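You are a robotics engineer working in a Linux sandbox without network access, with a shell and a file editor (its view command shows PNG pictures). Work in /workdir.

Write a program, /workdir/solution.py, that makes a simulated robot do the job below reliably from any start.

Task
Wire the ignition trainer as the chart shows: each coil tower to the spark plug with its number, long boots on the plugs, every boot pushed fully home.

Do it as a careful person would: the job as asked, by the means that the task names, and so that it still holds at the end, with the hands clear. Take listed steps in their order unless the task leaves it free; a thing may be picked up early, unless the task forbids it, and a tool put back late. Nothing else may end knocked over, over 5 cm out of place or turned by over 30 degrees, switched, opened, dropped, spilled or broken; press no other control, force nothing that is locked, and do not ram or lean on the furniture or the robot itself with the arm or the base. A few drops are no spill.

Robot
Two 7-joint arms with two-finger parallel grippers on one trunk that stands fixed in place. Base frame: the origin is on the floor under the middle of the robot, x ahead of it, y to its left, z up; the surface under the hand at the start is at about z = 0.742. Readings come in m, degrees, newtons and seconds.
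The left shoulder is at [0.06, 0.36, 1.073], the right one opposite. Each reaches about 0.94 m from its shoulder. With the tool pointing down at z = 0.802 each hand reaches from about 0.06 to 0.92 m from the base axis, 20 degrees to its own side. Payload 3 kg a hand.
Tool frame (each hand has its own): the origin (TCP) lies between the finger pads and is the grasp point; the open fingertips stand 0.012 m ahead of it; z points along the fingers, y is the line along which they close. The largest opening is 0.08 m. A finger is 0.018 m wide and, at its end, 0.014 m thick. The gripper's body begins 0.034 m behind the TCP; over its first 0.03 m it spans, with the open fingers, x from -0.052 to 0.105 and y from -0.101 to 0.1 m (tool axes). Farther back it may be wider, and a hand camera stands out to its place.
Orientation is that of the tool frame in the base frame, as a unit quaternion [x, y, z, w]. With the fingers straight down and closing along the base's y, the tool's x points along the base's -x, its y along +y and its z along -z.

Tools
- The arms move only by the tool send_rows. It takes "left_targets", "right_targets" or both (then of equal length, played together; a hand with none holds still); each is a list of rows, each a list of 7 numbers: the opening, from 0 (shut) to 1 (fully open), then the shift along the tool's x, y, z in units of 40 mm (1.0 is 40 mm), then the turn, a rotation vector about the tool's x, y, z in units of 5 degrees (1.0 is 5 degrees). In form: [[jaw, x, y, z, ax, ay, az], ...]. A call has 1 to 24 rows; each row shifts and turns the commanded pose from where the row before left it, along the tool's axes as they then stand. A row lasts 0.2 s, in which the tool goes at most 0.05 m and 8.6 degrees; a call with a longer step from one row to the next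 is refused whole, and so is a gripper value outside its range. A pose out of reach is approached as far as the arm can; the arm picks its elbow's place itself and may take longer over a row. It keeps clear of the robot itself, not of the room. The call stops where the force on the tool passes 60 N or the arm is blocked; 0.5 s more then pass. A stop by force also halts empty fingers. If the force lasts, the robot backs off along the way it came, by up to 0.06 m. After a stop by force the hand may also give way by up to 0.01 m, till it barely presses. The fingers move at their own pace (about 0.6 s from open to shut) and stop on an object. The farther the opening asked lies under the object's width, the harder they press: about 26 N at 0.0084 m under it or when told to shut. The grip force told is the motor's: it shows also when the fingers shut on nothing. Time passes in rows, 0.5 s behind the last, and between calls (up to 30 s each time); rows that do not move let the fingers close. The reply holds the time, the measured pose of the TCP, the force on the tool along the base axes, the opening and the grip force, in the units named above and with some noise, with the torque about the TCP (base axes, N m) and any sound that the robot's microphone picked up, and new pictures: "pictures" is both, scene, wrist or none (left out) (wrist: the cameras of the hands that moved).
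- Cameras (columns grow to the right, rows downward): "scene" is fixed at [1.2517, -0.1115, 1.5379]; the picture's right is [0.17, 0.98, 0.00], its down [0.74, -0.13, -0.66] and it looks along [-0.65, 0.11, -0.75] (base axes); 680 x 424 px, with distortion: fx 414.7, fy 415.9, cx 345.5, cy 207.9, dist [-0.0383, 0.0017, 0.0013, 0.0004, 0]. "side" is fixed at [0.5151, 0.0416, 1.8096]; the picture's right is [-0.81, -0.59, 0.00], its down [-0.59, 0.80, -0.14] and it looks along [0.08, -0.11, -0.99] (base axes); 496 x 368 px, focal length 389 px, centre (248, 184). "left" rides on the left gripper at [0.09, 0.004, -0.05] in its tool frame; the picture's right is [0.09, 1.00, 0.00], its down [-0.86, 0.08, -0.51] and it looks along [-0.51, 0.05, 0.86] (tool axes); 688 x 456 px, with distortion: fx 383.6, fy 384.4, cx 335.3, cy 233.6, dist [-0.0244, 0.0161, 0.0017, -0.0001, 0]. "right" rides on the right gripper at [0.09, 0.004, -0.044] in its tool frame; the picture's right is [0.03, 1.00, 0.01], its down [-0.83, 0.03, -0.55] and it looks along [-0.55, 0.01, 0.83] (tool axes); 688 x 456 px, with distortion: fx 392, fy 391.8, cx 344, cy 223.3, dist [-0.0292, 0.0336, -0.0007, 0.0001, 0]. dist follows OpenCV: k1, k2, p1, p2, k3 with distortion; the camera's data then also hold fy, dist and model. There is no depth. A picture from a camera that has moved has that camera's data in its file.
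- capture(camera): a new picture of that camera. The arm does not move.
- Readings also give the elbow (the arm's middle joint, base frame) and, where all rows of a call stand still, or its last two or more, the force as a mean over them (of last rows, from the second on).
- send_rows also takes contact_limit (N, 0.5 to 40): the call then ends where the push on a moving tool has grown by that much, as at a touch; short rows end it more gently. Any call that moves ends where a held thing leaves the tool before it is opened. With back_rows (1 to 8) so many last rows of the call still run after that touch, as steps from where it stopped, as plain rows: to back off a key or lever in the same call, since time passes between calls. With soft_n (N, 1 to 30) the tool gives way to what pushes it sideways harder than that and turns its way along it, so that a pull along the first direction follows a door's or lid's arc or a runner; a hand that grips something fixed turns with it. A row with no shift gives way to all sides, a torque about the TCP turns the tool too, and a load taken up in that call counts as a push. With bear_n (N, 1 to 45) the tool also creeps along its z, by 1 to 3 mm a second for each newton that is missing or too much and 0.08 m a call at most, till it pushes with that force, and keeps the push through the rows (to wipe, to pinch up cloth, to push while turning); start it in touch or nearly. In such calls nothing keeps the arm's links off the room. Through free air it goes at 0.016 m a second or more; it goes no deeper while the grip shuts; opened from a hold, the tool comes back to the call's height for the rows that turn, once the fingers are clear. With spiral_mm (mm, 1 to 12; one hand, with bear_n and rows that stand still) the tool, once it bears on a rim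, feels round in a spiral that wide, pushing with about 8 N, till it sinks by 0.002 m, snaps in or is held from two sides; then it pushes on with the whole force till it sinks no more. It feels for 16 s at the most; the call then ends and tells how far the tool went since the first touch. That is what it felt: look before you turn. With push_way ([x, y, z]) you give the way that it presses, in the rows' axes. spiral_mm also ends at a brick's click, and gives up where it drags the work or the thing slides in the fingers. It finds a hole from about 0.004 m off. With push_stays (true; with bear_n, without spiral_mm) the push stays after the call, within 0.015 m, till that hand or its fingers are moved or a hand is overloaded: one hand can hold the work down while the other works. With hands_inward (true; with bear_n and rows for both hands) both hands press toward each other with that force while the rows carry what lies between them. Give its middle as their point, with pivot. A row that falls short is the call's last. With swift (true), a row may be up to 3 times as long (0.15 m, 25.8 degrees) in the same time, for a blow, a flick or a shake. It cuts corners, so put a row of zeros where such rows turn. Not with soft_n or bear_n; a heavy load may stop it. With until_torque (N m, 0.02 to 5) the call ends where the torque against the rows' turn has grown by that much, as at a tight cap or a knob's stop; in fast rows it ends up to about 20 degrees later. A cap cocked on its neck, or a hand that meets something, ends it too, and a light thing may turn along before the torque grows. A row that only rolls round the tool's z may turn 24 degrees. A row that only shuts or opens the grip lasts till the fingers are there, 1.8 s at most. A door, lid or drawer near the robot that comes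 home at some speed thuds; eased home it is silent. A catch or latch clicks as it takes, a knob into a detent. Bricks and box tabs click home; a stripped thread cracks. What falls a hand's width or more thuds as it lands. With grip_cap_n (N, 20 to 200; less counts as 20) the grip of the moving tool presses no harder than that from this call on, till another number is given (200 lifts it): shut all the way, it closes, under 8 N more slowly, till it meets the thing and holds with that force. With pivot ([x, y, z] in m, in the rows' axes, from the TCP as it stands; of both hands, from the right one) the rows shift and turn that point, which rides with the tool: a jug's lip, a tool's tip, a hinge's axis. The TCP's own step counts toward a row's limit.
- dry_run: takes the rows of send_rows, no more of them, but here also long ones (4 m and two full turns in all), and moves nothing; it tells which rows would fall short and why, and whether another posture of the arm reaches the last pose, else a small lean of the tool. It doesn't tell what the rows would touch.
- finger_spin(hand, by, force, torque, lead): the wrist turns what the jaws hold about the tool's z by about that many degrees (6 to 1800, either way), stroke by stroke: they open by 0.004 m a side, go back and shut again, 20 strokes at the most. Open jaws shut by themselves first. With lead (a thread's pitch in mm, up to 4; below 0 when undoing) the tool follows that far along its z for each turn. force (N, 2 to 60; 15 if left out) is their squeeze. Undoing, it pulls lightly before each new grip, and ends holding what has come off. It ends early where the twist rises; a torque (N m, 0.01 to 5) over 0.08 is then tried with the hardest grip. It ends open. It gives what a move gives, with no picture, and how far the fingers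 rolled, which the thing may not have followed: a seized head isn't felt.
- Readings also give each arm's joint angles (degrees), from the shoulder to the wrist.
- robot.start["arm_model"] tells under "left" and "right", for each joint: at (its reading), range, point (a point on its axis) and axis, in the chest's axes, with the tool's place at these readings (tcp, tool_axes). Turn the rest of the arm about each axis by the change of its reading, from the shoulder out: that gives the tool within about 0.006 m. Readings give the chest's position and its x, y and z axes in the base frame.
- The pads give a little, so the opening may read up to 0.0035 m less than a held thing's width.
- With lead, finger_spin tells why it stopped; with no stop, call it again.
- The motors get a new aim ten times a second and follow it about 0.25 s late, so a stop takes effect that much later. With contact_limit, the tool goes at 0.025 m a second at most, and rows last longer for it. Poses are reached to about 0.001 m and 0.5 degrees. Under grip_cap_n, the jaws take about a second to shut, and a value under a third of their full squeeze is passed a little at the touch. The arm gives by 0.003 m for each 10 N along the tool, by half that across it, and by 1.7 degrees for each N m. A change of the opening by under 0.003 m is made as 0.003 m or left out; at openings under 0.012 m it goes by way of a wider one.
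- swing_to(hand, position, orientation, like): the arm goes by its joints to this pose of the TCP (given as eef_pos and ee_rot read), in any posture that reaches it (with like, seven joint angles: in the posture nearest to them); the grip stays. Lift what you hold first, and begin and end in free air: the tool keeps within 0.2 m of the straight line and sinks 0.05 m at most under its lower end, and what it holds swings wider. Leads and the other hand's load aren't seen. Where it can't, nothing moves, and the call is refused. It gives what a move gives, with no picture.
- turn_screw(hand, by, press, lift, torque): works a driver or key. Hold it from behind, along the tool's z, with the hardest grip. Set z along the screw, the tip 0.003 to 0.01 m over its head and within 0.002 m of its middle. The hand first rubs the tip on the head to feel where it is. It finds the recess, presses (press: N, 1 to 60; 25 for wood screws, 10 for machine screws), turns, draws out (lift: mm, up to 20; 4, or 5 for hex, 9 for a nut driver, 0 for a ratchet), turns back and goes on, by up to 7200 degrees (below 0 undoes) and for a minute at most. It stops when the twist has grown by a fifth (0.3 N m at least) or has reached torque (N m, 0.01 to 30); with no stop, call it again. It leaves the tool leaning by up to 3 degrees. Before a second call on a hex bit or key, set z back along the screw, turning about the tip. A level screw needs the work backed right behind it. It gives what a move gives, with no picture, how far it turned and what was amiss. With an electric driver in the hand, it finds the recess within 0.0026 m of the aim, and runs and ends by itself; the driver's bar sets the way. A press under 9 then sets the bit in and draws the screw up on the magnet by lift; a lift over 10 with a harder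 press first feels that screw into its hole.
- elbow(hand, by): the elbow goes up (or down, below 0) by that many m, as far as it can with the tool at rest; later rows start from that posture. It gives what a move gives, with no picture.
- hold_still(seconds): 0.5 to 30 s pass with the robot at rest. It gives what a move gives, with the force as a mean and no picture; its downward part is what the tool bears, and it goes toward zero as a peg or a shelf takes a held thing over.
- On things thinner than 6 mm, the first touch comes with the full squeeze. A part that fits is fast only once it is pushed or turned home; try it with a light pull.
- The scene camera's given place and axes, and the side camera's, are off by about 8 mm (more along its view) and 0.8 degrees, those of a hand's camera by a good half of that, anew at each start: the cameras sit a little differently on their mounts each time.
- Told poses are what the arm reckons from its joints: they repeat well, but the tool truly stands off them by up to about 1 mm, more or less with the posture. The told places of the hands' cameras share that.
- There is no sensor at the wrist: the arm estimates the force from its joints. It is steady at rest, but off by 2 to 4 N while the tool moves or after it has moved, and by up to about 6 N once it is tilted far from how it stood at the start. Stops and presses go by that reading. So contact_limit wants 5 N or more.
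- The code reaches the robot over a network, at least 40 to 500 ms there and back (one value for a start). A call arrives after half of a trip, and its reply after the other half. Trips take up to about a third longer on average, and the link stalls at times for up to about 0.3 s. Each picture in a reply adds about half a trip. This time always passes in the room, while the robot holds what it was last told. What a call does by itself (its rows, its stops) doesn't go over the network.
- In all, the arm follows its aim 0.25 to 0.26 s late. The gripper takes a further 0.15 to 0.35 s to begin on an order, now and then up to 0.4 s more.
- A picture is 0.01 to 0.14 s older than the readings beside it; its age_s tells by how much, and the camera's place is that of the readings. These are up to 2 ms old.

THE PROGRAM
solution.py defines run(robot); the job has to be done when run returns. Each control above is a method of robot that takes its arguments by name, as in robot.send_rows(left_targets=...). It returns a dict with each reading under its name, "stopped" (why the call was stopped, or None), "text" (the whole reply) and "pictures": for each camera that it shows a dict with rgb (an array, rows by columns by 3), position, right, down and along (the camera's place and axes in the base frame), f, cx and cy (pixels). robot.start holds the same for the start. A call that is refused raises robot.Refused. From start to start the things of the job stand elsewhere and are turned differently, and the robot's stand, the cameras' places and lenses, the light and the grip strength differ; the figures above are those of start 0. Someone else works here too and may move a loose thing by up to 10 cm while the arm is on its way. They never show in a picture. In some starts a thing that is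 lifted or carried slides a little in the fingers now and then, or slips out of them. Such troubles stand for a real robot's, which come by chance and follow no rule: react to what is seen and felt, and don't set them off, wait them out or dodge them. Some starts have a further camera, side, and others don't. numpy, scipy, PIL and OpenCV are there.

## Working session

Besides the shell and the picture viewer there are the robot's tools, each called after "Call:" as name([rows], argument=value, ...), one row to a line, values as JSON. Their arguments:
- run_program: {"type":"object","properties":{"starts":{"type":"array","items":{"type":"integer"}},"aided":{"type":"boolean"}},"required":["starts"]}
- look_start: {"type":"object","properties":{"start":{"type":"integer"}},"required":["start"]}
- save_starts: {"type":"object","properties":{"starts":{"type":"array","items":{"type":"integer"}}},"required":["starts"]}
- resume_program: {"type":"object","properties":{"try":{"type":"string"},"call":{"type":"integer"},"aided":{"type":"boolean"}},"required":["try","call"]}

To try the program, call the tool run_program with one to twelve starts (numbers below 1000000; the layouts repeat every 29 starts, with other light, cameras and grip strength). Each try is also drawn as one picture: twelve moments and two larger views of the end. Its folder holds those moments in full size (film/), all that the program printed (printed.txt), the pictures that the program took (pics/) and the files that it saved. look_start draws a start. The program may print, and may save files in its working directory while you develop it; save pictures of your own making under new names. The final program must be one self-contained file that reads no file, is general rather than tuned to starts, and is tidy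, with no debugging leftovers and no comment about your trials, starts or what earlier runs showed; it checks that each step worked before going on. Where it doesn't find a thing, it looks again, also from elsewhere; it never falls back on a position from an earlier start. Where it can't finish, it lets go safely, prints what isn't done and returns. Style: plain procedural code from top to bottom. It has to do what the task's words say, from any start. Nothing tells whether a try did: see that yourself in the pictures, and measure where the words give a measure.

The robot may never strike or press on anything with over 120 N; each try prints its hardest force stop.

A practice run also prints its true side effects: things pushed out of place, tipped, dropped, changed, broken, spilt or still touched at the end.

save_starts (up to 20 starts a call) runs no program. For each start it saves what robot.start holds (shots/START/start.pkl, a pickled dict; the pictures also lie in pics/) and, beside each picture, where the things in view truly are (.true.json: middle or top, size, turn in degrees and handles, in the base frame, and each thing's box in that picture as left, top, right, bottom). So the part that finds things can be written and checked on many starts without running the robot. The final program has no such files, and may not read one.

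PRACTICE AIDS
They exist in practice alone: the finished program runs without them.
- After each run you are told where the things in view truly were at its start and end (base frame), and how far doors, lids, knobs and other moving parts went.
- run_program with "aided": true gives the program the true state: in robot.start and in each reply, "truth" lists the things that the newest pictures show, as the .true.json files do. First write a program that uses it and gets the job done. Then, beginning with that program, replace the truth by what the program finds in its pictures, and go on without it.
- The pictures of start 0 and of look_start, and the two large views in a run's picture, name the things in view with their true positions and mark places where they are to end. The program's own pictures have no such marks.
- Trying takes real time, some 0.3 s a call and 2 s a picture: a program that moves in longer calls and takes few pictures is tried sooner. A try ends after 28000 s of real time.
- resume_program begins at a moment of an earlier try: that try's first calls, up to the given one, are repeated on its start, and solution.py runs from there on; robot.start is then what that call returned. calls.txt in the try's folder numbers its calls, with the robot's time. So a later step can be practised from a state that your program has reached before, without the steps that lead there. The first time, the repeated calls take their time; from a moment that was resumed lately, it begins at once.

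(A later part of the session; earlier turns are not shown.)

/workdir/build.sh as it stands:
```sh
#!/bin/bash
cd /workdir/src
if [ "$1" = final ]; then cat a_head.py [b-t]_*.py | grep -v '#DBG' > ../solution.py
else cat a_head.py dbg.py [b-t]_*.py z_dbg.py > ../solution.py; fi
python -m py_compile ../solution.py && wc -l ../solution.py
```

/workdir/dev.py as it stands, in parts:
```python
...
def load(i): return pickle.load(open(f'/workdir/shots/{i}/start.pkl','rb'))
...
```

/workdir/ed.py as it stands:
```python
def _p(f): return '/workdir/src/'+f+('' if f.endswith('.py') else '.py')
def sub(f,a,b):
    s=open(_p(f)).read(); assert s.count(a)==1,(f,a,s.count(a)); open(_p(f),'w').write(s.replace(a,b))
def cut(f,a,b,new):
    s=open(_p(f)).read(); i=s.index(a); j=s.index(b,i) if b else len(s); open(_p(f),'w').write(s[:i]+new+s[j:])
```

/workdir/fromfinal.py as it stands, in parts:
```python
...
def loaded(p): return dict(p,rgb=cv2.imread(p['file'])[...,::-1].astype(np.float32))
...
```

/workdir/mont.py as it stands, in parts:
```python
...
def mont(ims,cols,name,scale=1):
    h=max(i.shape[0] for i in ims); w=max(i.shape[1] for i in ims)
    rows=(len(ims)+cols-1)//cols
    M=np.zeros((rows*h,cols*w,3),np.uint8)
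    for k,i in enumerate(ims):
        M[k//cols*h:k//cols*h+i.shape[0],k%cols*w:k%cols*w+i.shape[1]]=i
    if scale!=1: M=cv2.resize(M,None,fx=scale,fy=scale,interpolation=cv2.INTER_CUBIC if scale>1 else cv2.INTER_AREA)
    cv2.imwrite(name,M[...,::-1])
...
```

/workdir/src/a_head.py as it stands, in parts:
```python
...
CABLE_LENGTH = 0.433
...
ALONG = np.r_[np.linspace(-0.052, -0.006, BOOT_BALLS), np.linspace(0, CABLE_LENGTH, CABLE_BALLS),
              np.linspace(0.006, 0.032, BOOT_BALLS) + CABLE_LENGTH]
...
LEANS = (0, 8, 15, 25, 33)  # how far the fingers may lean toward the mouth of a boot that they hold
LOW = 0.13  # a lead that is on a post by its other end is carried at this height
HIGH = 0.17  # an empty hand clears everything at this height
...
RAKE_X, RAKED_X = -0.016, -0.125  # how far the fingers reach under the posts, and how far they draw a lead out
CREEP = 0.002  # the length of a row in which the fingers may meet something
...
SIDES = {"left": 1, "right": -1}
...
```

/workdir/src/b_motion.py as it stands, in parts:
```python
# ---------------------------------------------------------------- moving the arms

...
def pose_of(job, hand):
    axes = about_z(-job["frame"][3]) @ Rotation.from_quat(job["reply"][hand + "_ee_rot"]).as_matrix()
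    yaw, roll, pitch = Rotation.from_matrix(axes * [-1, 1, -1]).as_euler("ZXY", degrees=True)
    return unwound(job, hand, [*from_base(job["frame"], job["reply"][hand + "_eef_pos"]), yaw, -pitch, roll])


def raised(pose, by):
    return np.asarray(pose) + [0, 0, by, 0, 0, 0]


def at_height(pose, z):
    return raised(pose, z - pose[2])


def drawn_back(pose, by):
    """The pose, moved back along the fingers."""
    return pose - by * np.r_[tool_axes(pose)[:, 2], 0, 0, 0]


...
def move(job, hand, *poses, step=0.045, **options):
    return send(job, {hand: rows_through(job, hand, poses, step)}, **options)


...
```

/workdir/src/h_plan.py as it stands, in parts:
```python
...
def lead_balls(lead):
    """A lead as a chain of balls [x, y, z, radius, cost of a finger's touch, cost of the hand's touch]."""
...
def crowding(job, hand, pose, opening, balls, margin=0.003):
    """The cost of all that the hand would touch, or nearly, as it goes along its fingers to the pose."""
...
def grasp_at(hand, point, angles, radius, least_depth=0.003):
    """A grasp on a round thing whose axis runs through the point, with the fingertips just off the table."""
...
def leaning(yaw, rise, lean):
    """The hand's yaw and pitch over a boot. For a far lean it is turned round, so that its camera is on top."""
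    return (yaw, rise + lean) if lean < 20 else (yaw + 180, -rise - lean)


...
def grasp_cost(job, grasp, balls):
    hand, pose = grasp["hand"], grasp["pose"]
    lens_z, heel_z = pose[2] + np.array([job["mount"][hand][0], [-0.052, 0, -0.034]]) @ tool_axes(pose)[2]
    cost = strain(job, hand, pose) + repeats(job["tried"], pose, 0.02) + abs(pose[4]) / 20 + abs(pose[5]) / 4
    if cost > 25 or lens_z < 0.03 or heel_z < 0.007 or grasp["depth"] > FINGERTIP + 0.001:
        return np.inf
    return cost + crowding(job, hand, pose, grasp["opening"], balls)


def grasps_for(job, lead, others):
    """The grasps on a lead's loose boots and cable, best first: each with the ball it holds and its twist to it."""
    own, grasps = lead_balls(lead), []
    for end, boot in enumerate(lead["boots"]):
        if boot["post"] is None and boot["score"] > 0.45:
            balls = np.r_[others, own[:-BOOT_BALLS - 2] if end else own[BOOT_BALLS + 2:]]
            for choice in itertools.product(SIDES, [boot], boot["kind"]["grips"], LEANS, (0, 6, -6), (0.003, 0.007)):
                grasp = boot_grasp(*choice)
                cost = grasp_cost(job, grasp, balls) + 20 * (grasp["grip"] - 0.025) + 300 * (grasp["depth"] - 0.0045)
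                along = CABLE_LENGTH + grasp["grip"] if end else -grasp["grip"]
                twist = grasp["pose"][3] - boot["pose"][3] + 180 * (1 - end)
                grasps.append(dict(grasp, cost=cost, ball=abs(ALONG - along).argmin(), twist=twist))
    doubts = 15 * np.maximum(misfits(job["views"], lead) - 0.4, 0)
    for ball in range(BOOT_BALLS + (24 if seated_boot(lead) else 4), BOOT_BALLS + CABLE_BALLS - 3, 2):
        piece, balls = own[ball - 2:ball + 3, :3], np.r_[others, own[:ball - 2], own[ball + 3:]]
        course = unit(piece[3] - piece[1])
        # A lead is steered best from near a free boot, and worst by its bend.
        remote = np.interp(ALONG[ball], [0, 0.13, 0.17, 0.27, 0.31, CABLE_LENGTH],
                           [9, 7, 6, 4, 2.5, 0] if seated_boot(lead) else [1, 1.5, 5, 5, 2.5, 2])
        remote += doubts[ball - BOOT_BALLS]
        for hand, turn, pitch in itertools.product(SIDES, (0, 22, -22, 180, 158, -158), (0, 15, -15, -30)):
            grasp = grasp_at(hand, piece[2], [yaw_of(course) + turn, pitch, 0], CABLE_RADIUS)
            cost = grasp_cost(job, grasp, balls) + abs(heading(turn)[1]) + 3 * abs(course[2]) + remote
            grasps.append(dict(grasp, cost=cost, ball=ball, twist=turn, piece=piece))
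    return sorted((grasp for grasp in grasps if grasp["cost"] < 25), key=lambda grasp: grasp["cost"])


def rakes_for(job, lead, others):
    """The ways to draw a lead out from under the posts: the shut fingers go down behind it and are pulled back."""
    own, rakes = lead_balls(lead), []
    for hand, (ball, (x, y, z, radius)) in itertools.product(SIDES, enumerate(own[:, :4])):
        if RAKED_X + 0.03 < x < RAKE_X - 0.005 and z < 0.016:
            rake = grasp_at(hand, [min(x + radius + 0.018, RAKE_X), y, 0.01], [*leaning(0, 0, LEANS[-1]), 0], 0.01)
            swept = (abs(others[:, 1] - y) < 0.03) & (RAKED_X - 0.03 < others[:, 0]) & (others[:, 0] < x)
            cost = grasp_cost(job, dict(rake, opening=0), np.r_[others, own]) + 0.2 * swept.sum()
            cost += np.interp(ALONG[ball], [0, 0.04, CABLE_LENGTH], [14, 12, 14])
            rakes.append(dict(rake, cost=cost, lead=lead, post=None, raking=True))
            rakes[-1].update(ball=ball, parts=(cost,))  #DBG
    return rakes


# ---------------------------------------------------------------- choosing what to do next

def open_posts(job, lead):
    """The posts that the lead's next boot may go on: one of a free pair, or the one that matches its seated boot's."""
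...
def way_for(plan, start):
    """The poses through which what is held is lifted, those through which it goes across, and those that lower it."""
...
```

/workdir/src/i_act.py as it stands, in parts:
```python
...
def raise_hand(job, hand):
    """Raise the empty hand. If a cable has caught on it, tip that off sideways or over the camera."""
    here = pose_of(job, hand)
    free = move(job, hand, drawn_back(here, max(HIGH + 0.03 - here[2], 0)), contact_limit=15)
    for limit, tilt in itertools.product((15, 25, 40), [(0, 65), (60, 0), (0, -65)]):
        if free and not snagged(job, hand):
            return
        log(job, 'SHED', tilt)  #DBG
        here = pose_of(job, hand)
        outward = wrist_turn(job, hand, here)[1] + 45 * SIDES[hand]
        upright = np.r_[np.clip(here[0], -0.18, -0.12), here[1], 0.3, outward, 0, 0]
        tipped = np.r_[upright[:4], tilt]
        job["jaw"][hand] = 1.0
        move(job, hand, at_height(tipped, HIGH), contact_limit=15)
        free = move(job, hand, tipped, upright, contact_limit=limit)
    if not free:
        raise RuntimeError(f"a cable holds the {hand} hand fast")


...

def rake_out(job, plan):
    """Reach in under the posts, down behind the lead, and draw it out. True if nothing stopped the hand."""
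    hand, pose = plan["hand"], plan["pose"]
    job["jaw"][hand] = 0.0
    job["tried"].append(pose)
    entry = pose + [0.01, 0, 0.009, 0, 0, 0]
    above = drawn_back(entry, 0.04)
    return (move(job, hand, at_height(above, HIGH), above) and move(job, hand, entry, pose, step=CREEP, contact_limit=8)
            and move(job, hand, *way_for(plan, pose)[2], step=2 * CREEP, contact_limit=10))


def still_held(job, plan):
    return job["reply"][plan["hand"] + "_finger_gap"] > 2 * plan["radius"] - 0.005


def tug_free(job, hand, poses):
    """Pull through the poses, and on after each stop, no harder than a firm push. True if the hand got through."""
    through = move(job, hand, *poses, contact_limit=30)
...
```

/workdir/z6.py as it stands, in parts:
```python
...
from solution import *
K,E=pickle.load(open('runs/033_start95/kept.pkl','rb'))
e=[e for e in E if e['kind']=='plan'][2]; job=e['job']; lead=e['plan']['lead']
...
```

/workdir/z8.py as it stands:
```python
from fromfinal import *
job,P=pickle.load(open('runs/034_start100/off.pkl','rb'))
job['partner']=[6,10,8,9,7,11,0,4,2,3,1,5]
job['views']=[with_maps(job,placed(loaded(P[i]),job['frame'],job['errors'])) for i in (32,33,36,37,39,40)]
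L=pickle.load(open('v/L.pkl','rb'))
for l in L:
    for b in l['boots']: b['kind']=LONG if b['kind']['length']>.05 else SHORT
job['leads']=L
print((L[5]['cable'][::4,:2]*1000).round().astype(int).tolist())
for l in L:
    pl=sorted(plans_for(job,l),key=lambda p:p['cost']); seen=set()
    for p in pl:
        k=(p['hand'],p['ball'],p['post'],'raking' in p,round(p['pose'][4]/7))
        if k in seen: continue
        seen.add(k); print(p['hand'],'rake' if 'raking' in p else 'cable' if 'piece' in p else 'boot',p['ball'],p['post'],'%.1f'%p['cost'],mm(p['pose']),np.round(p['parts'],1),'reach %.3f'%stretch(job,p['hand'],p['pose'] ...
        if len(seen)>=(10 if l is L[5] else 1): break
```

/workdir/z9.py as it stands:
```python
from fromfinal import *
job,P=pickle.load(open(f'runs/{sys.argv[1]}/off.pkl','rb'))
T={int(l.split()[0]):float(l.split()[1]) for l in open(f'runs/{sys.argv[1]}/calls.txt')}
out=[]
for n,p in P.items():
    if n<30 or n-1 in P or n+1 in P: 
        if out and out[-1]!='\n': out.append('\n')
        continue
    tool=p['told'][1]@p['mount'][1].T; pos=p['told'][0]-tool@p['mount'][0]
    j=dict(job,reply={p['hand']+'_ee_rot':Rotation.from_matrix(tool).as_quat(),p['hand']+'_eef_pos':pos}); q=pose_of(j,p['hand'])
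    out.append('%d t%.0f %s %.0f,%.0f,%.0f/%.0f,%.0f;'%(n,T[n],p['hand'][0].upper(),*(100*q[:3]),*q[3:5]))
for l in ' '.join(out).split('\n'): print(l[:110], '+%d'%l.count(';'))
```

```bash
cd /workdir && sed -i 's/T\[n\]/T.get(n,0)/' z9.py && python z9.py 034_start100; cut -d' ' -f4- runs/034_start100/calls.txt | sort | uniq -c; python -c "
import pickle;job,P=pickle.load(open('runs/034_start100/off.pkl','rb'));print({h:m[0] for h,m in job['mount'].items()})"
```

```text
45 t138 L -14,3,8/-112,1; 62 t178 L -12,56,20/80,1; 65 t201 L -19,53,34/0,-14; 67 t209 R -19,-49,34/-1,-13;  +4
 78 t241 L -12,24,9/-90,0; 97 t307 L -1,18,20/0,-2;  +2
 114 t346 L -16,40,9/-118,-25; 135 t415 L -6,2,19/-180,-24;  +2
 152 t452 L -13,55,8/72,-0; 171 t512 L -1,30,20/-0,-1;  +2
 186 t548 L -15,45,8/60,7; 203 t608 L -1,10,20/-1,7;  +2
 218 t673 R -19,4,8/99,2; 231 t700 R -21,-57,20/-110,2;  +2
 246 t740 R -21,-58,8/-105,0; 257 t787 R -26,-58,20/-110,0;  +2
 277 t834 L -11,-10,17/-180,-33;  +1
 293 t886 L -28,28,8/-113,-1; 310 t924 L -1,24,20/0,-1;  +2
 324 t962 L -15,45,9/75,5; 335 t992 L -15,44,20/70,5;  +2
 351 t1063 L -14,45,8/71,2; 361 t1083 L -11,47,20/60,2;  +2
 377 t1146 L -12,43,7/-116,-41; 392 t1179 L -8,-6,18/-180,-32; 396 t1184 L -12,-7,30/-40,0;  +3
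 417 t1261 R -26,-58,9/-109,-1; 428 t1291 R -21,-58,20/-110,-1;  +2
 448 t1357 R -21,-57,9/-112,3; 459 t1388 R -16,-56,20/-70,3;  +2
 480 t1450 R -16,-56,9/-71,5; 491 t1481 R -6,-53,20/10,5;  +2
 511 t1548 R -6,-53,8/23,11; 522 t1579 R -7,-58,20/-10,11;  +2
 542 t1654 R -10,-40,8/43,1; 558 t1685 R -1,-18,20/-0,-1;  +2
 578 t1764 R -17,-38,8/103,-34; 594 t1801 R -6,-2,19/180,-24; 599 t1812 R -8,-2,18/128,-13;  +3
 621 t1882 R -22,-24,9/94,7; 632 t1931 R -9,-42,20/50,7;  +2
 653 t1976 R -8,-41,9/46,3; 664 t2035 R -3,-41,20/50,3;  +2
 684 t2073 R -3,-41,9/46,3; 694 t2125 R -16,-37,20/110,3;  +2
 715 t2169 R -16,-37,8/101,5; 726 t2206 R -22,-55,20/-90,5;  +2
 747 t2274 R -5,-47,9/-41,0; 761 t2313 R -1,-24,20/-0,-1;  +2
 782 t2370 R -17,-42,8/105,-34; 796 t2418 R -8,6,19/180,-32; 801 t2427 R -9,6,18/145,-21;  +3
 825 t2491 R -12,-8,17/180,-33; 829 t2496 R -12,-8,17/91,-14; 832 t2500 R -12,-8,30/18,-0;  +3
 858 t2557 R -12,-8,17/180,-33; 863 t2571 R -12,-8,17/95,-14;  +2
 886 t2628 R -11,-29,18/180,-33;  +1
 901 t2654 R -8,-14,12/38,5; 908 t2678 R -6,-13,20/41,-5;  +2
 932 t2732 R -11,-28,17/180,-33;  +1
 947 t2764 R -9,-14,11/48,9; 954 t2780 R -9,-14,20/47,6;  +2
 969 t2820 R -8,-22,11/120,0; 978 t2836 R -8,-22,20/120,-0;  +2
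 992 t2885 R -6,-23,12/-19,-0; 1000 t2893 R -6,-23,20/-19,-0;  +2
 1023 t2944 R -11,-10,17/180,-33; 1027 t2956 R -12,-10,17/88,-15;  +2
 1051 t3024 R -11,-12,17/180,-33; 1055 t3036 R -12,-12,18/82,-13;  +2
 1069 t3088 R -9,-20,12/86,-0; 1077 t3095 R -9,-20,20/86,-0;  +2
 1103 t3165 R -11,-27,17/180,-33; 1107 t3176 R -12,-27,30/1,0;  +2
 1129 t3236 R -10,-25,18/180,-33; 1133 t3244 R -12,-25,30/3,0;  +2
 1156 t3308 R -10,-24,18/180,-33; 1160 t3321 R -12,-24,30/4,0;  +2
 1182 t3373 R -10,-23,18/180,-33; 1186 t3389 R -12,-23,30/5,-0;  +2
 1210 t3455 L -11,-8,17/-180,-33; 1215 t3473 L -12,-8,30/-42,-0;  +2
 1233 t3520 R -11,-12,17/180,-33; 1237 t3532 R -12,-12,17/85,-14;  +2
 1260 t3596 L -11,-8,17/-180,-33; 1264 t3605 L -12,-8,30/-42,0;  +2
 1288 t3674 L -12,-8,17/-180,-33; 1292 t3686 L -12,-8,30/-43,0;  +2
 1316 t3757 L -11,-8,17/-180,-33; 1320 t3762 L -12,-8,30/-42,0;  +2
 1343 t3835 L -11,-8,17/-180,-33; 1348 t3839 L -12,-8,30/-42,-0;  +2
 1371 t3916 L -12,-8,18/-180,-33; 1375 t3920 L -12,-8,30/-42,-0;  +2
 1398 t3994 L -12,-8,17/-180,-33; 1402 t3998 L -12,-8,30/-42,0;  +2
 1426 t4071 L -12,-8,17/-180,-33; 1430 t4075 L -12,-8,30/-42,-0;  +2
 1454 t4149 L -12,-8,17/-180,-33; 1458 t4164 L -12,-8,30/-42,-0;  +2
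 1481 t4226 L -11,-8,17/-180,-33; 1485 t4230 L -12,-8,30/-43,0;  +2
 1509 t4306 L -11,-8,17/-180,-33; 1513 t4310 L -12,-8,30/-42,-0;  +2
 1537 t4380 L -11,-8,17/-180,-33; 1541 t4395 L -12,-8,30/-42,0;  +2
 1564 t4453 L -11,-8,17/-180,-33; 1569 t4468 L -12,-8,30/-42,0;  +2
 1593 t4530 L -11,-8,17/-180,-33; 1597 t4547 L -12,-8,30/-43,0;  +2
 1620 t4605 L -12,-8,17/-180,-33; 1624 t4623 L -12,-8,30/-42,-0;  +2
 1647 t4681 L -12,-8,17/-180,-33; 1652 t4700 L -12,-8,30/-42,-0;  +2
 1675 t4758 L -11,-8,17/-180,-33; 1679 t4777 L -12,-8,30/-43,0;  +2
 1702 t0 L -11,-8,17/-180,-33; 1706 t0 L -12,-8,30/-42,-0;  +2
 1730 t0 L -11,-8,17/-180,-33; 1734 t0 L -12,-8,30/-43,0;  +2
 1758 t0 L -11,-8,17/-180,-33; 1762 t0 L -12,-8,30/-42,0; +2
    659 capture
     60 dry_run
    950 send_rows
     19 swing_to
{'left': array([ 0.08509791, -0.00534281, -0.0449815 ]), 'right': array([ 0.08703689, -0.00817182, -0.03697885])}
```

```bash
cd /workdir && python - <<'P'
from fromfinal import *
job,P=pickle.load(open('runs/034_start100/off.pkl','rb'))
ims=[]
for i in (135,277,392,594,796,825,1210,1758):
    im=cv2.resize(loaded(P[i])['rgb'].astype(np.uint8),(344,228)); cv2.putText(im,str(i),(3,13),0,.45,(0,0,255),1,cv2.LINE_AA); ims.append(im)
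mont(ims,4,'v/a.png')
R=[]
for d in sorted(glob.glob('runs/033_*')+glob.glob('runs/029_*')):
    K,E=pickle.load(open(d+'/kept.pkl','rb'))
    for e in E:
        if e['kind']=='plan' and 'over' in e['plan'] and e['plan']['over'][0]>0.0: R.append((d[5:],mm(e['plan']['over']),'piece' in e['plan']))
print(*R,sep='\n')
P
```

```text
('029_start72', '(19.0 -554.4 300.0 380 1 0)', False)
```

View /workdir/v/a.png

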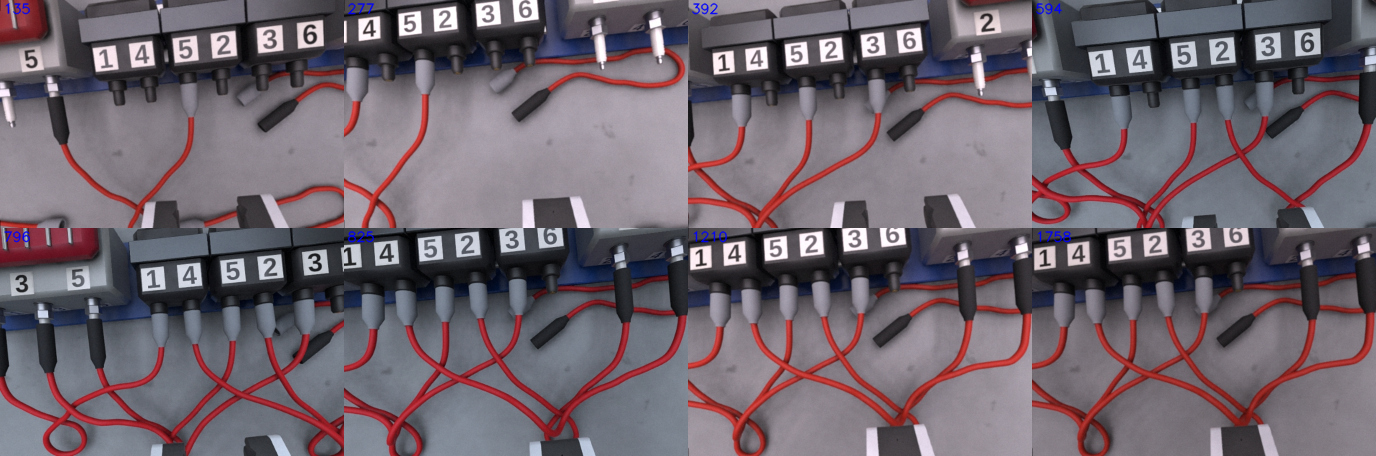

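```bash
cd /workdir && python - <<'P'
from ed import *
cut('h_plan','def rakes_for','# ------------------------------------------','''def rakes_for(job, lead, others):
    """The ways to draw a lead out from under the posts: the shut fingers go down behind it and are pulled back."""
    own, rakes = lead_balls(lead), []
    for hand, lean, (ball, (x, y, z, radius)) in itertools.product(SIDES, RAKE_LEANS, enumerate(own[:, :4])):
        if RAKED_X + 0.03 < x < RAKE_X + 0.002 and z < 0.016:
            rake = grasp_at(hand, [min(x + radius + 0.018, RAKE_X), y, 0.01], [*leaning(0, 0, lean), 0], 0.01)
            cost = grasp_cost(job, dict(rake, opening=0), others)
            if cost < WORST_GRASP:
                swept = (abs(others[:, 1] - y) < 0.03) & (RAKED_X - 0.03 < others[:, 0]) & (others[:, 0] < x)
                cost += 0.2 * swept.sum() + min(crowding(job, hand, rake["pose"], 0, own), 10)
                cost += np.interp(ALONG[ball], [0, 0.04, CABLE_LENGTH], [14, 12, 14])
                rakes.append(dict(rake, cost=cost, lead=lead, post=None, raking=True))
                rakes[-1].update(ball=ball, parts=(cost,))  #DBG
    return rakes


''')
sub('h_plan','if cost > 25 or lens_z','if cost > WORST_GRASP or lens_z')
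sub('h_plan','if grasp["cost"] < 25)','if grasp["cost"] < WORST_GRASP)')
sub('a_head','LOW = 0.13 ','RAKE_LEANS = (33, 41)\nWORST_GRASP = 25  # the cost from which a grasp is not tried\nLOW = 0.13 ')
cut('i_act','def rake_out','def still_held','''def rake_out(job, plan):
    """Reach in under the posts, down behind the lead or onto it, and draw it out. True if the hand got through."""
    hand, pose = plan["hand"], plan["pose"]
    job["jaw"][hand] = 0.0
    job["tried"].append(pose)
    entry = pose + [0.01, 0, 0.009, 0, 0, 0]
    above = drawn_back(entry, 0.04)
    if move(job, hand, at_height(above, HIGH)) and move(job, hand, above, contact_limit=10):
        move(job, hand, entry, pose, step=CREEP, contact_limit=8)
    here = pose_of(job, hand)
    if here[2] > pose[2] + 0.02:
        return False
    pressed = at_height(here, max(here[2] - 0.002, pose[2]))
    return move(job, hand, pressed, *way_for(plan, pressed)[2], step=2 * CREEP, contact_limit=15)


''')
sub('i_act','''    free = move(job, hand, drawn_back(here, max(HIGH + 0.03 - here[2], 0)), contact_limit=15)
''','''    back = drawn_back(here, max(HIGH + 0.03 - here[2], 0))
    # The more steeply the camera looks down, the higher it goes, so that only a caught cable is near it.
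    free = move(job, hand, back, raised(back, max(-0.0025 * here[4], 0)), contact_limit=15)
''')
P
python z8.py | tail -n +7
```

```text
right rake 19 None -13.1 (-22.1 -209.3 17.0 180 -41 0) [18.4] reach 0.579
right rake 20 None -12.1 (-22.1 -216.1 17.0 180 -41 0) [19.3] reach 0.578
right rake 21 None -11.5 (-22.1 -222.9 17.0 180 -41 0) [20.] reach 0.577
right rake 22 None -11.4 (-22.1 -229.7 17.0 180 -41 0) [20.] reach 0.577
right rake 31 None -11.4 (-22.1 -289.7 17.0 180 -41 0) [20.] reach 0.575
right rake 23 None -11.3 (-22.1 -236.5 17.0 180 -41 0) [20.1] reach 0.576
right rake 24 None -11.3 (-22.1 -243.4 17.0 180 -41 0) [20.2] reach 0.576
right rake 25 None -11.2 (-22.1 -250.2 17.0 180 -41 0) [20.3] reach 0.576
right rake 26 None -11.1 (-22.1 -257.1 17.0 180 -41 0) [20.3] reach 0.576
right rake 27 None -11.0 (-22.1 -264.1 17.0 180 -41 0) [20.5] reach 0.575
```

```bash
cd /workdir && python - <<'P'
from ed import *
cut('h_plan','def rakes_for','# ------------------------------------------','''def rakes_for(job, lead, others):
    """The ways to draw a lead out from under the posts: the shut fingers go down behind it and are pulled back."""
    own, rakes = lead_balls(lead), []
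    within = np.flatnonzero((RAKED_X + 0.03 < own[:, 0]) & (own[:, 0] < RAKE_X + 0.004) & (own[:, 2] < 0.016))
    for hand, lean, ball in itertools.product(SIDES, RAKE_LEANS, within):
        x, y, _, radius = own[ball, :4]
        behind = x + radius + 0.018
        rake = grasp_at(hand, [min(behind, RAKE_X), y, 0.01], [*leaning(0, 0, lean), 0], 0.01)
        cost = grasp_cost(job, dict(rake, opening=0), np.r_[others, own[own[:, 0] > rake["pose"][0] - 0.002]])
        if cost < WORST_GRASP:
            swept = (abs(others[:, 1] - y) < 0.03) & (RAKED_X - 0.03 < others[:, 0]) & (others[:, 0] < x)
            cost += 0.2 * swept.sum() + 300 * max(behind - RAKE_X, 0)
            cost += np.interp(ALONG[ball], [0, 0.04, CABLE_LENGTH], [14, 12, 14])
            rakes.append(dict(rake, cost=cost, lead=lead, post=None, raking=True))
            rakes[-1].update(ball=ball, parts=(cost,))  #DBG
    return rakes


''')
P
python z8.py | tail -n +7; cat y7.py
```

```text
right rake 27 None -13.1 (-22.1 -264.1 17.0 180 -41 0) [18.4] reach 0.575
right rake 28 None -12.6 (-22.1 -271.1 17.0 180 -41 0) [18.8] reach 0.575
right rake 26 None -11.9 (-22.1 -257.1 17.0 180 -41 0) [19.6] reach 0.576
right rake 29 None -10.9 (-22.1 -278.0 17.0 180 -41 0) [20.5] reach 0.575
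right rake 25 None -10.6 (-22.1 -250.2 17.0 180 -41 0) [20.8] reach 0.576
right rake 30 None -10.4 (-22.1 -284.8 17.0 180 -41 0) [21.1] reach 0.575
right rake 24 None -9.2 (-22.1 -243.4 17.0 180 -41 0) [22.2] reach 0.576
right rake 31 None -8.8 (-22.1 -289.7 17.0 180 -41 0) [22.6] reach 0.575
right rake 0 None -8.0 (-28.5 -81.9 17.0 180 -41 0) [23.4] reach 0.595
right rake 23 None -7.9 (-22.1 -236.5 17.0 180 -41 0) [23.6] reach 0.576
from off import *
from sk import sketch
from multiprocessing import Pool
N=[1,3,5,2,4,6,1,4,5,2,3,6]
def fixjob(job):
    job.setdefault('lay before',sum(job.get('lying',{}).values(),[])[-6:]); job.setdefault('laid',[]); job.setdefault('leads',[]); job.setdefault('failed',[])
    job.update(partner=[next(k for k in range(12) if k!=p and N[k]==N[p]) for p in range(12)]); job['seated']={p:True for p in job.get('seated',[])}
    job.setdefault('tried',[f for f in job['failed'] if isinstance(f,np.ndarray)])
    for l in job['leads']:
        for b in l['boots']: b['kind']=LONG if b['kind']['length']>.05 else SHORT
    return job
def one(a):
    d,n=a
    K,E=load_run(d); e=[e for e in E if 'ids' in e][n]; job=fixjob(e['job'])
    if os.environ.get('NOLAID'): job['laid']=[]
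    t1=time.time()
    if os.environ.get('FIND') or any(len(l['cable'])!=62 for l in e['leads']): job['leads']=find_leads(job,[with_maps(job,v) for v in views_of(K,e)])
    else: job['leads']=e['leads']
    job['views']=[with_maps(job,v) for v in views_of(K,e)]; leads=job['leads']; t0=time.time()
    P=sorted([p for l in leads if loose_boots(l) for p in plans_for(job,l)],key=lambda p:p['cost']); plan=P[0]; t2=time.time(); up,ac,down=way_for(plan,plan['pose']); plan['goal']=down[-1]
    alt=next((p for p in P if (p['post'] is None)!=(plan['post'] is None)),None)
    f=lambda p:f"{p['hand'][0]} b{p['ball']} {'RAKE' if 'raking' in p else 'l%s'%p.get('lean')} >{p['post']} {p['cost']:.1f} {np.round(p['parts'],1)}" if p else ''
    return f"{d} {n} {t0-t1:.1f}s {t2-t0:.1f}s {time.time()-t2:.1f}s {f(plan)} {mm(plan['pose'])} {mm(down[-1]) if plan['post'] is None else ''} || {f(alt)}"+('\n    '+describe(leads) if os.environ.get('FIND') else ''), sketch(leads,f'{d} {n}',plan=plan,marks=[plan['shape']] if 'shape' in plan else [])
if __name__=='__main__':
    A=[(a.split(':')[0],int(n)) for a in sys.argv[1:] for n in a.split(':')[1].split(',')]
    with Pool(2) as P: R=P.map(one,A,1)
    print(*[r[0] for r in R],sep='\n'); mont([r[1] for r in R],3,'v/a.png')
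```

```bash
cd /workdir && ./build.sh && python y7.py 033_start58:0 033_start61:0 033_start62:0 033_start75:1 | cut -c1-150
```

```text
1450 ../solution.py
033_start58 0 0.2s 4.8s 0.0s l b13 RAKE >None -14.6 [13.7] (-59.3 9.7 17.0 180 -33 0) (-125.0 9.7 17.0 180 -33 0) || r b1 l0 >5 7.5 [  2.8 -22.5]
033_start61 0 0.1s 5.0s 0.0s l b12 RAKE >None -15.5 [13.7] (-35.6 -26.9 17.0 180 -33 0) (-125.0 -26.9 17.0 180 -33 0) || l b3 l0 >0 -8.9 [  0.3 -15. ]
033_start62 0 0.1s 5.1s 0.0s l b12 RAKE >None -12.6 [15.1] (-36.7 251.8 17.0 180 -33 0) (-125.0 251.8 17.0 180 -33 0) || r b3 l8 >5 -2.0 [ 0.  -7.2]
033_start75 1 0.1s 5.2s 0.0s l b18 RAKE >None -12.2 [14.3] (-66.0 138.2 17.0 180 -33 0) (-125.0 138.2 17.0 180 -33 0) || r b3 l0 >5 9.0 [ 0.4 -4. ]
```

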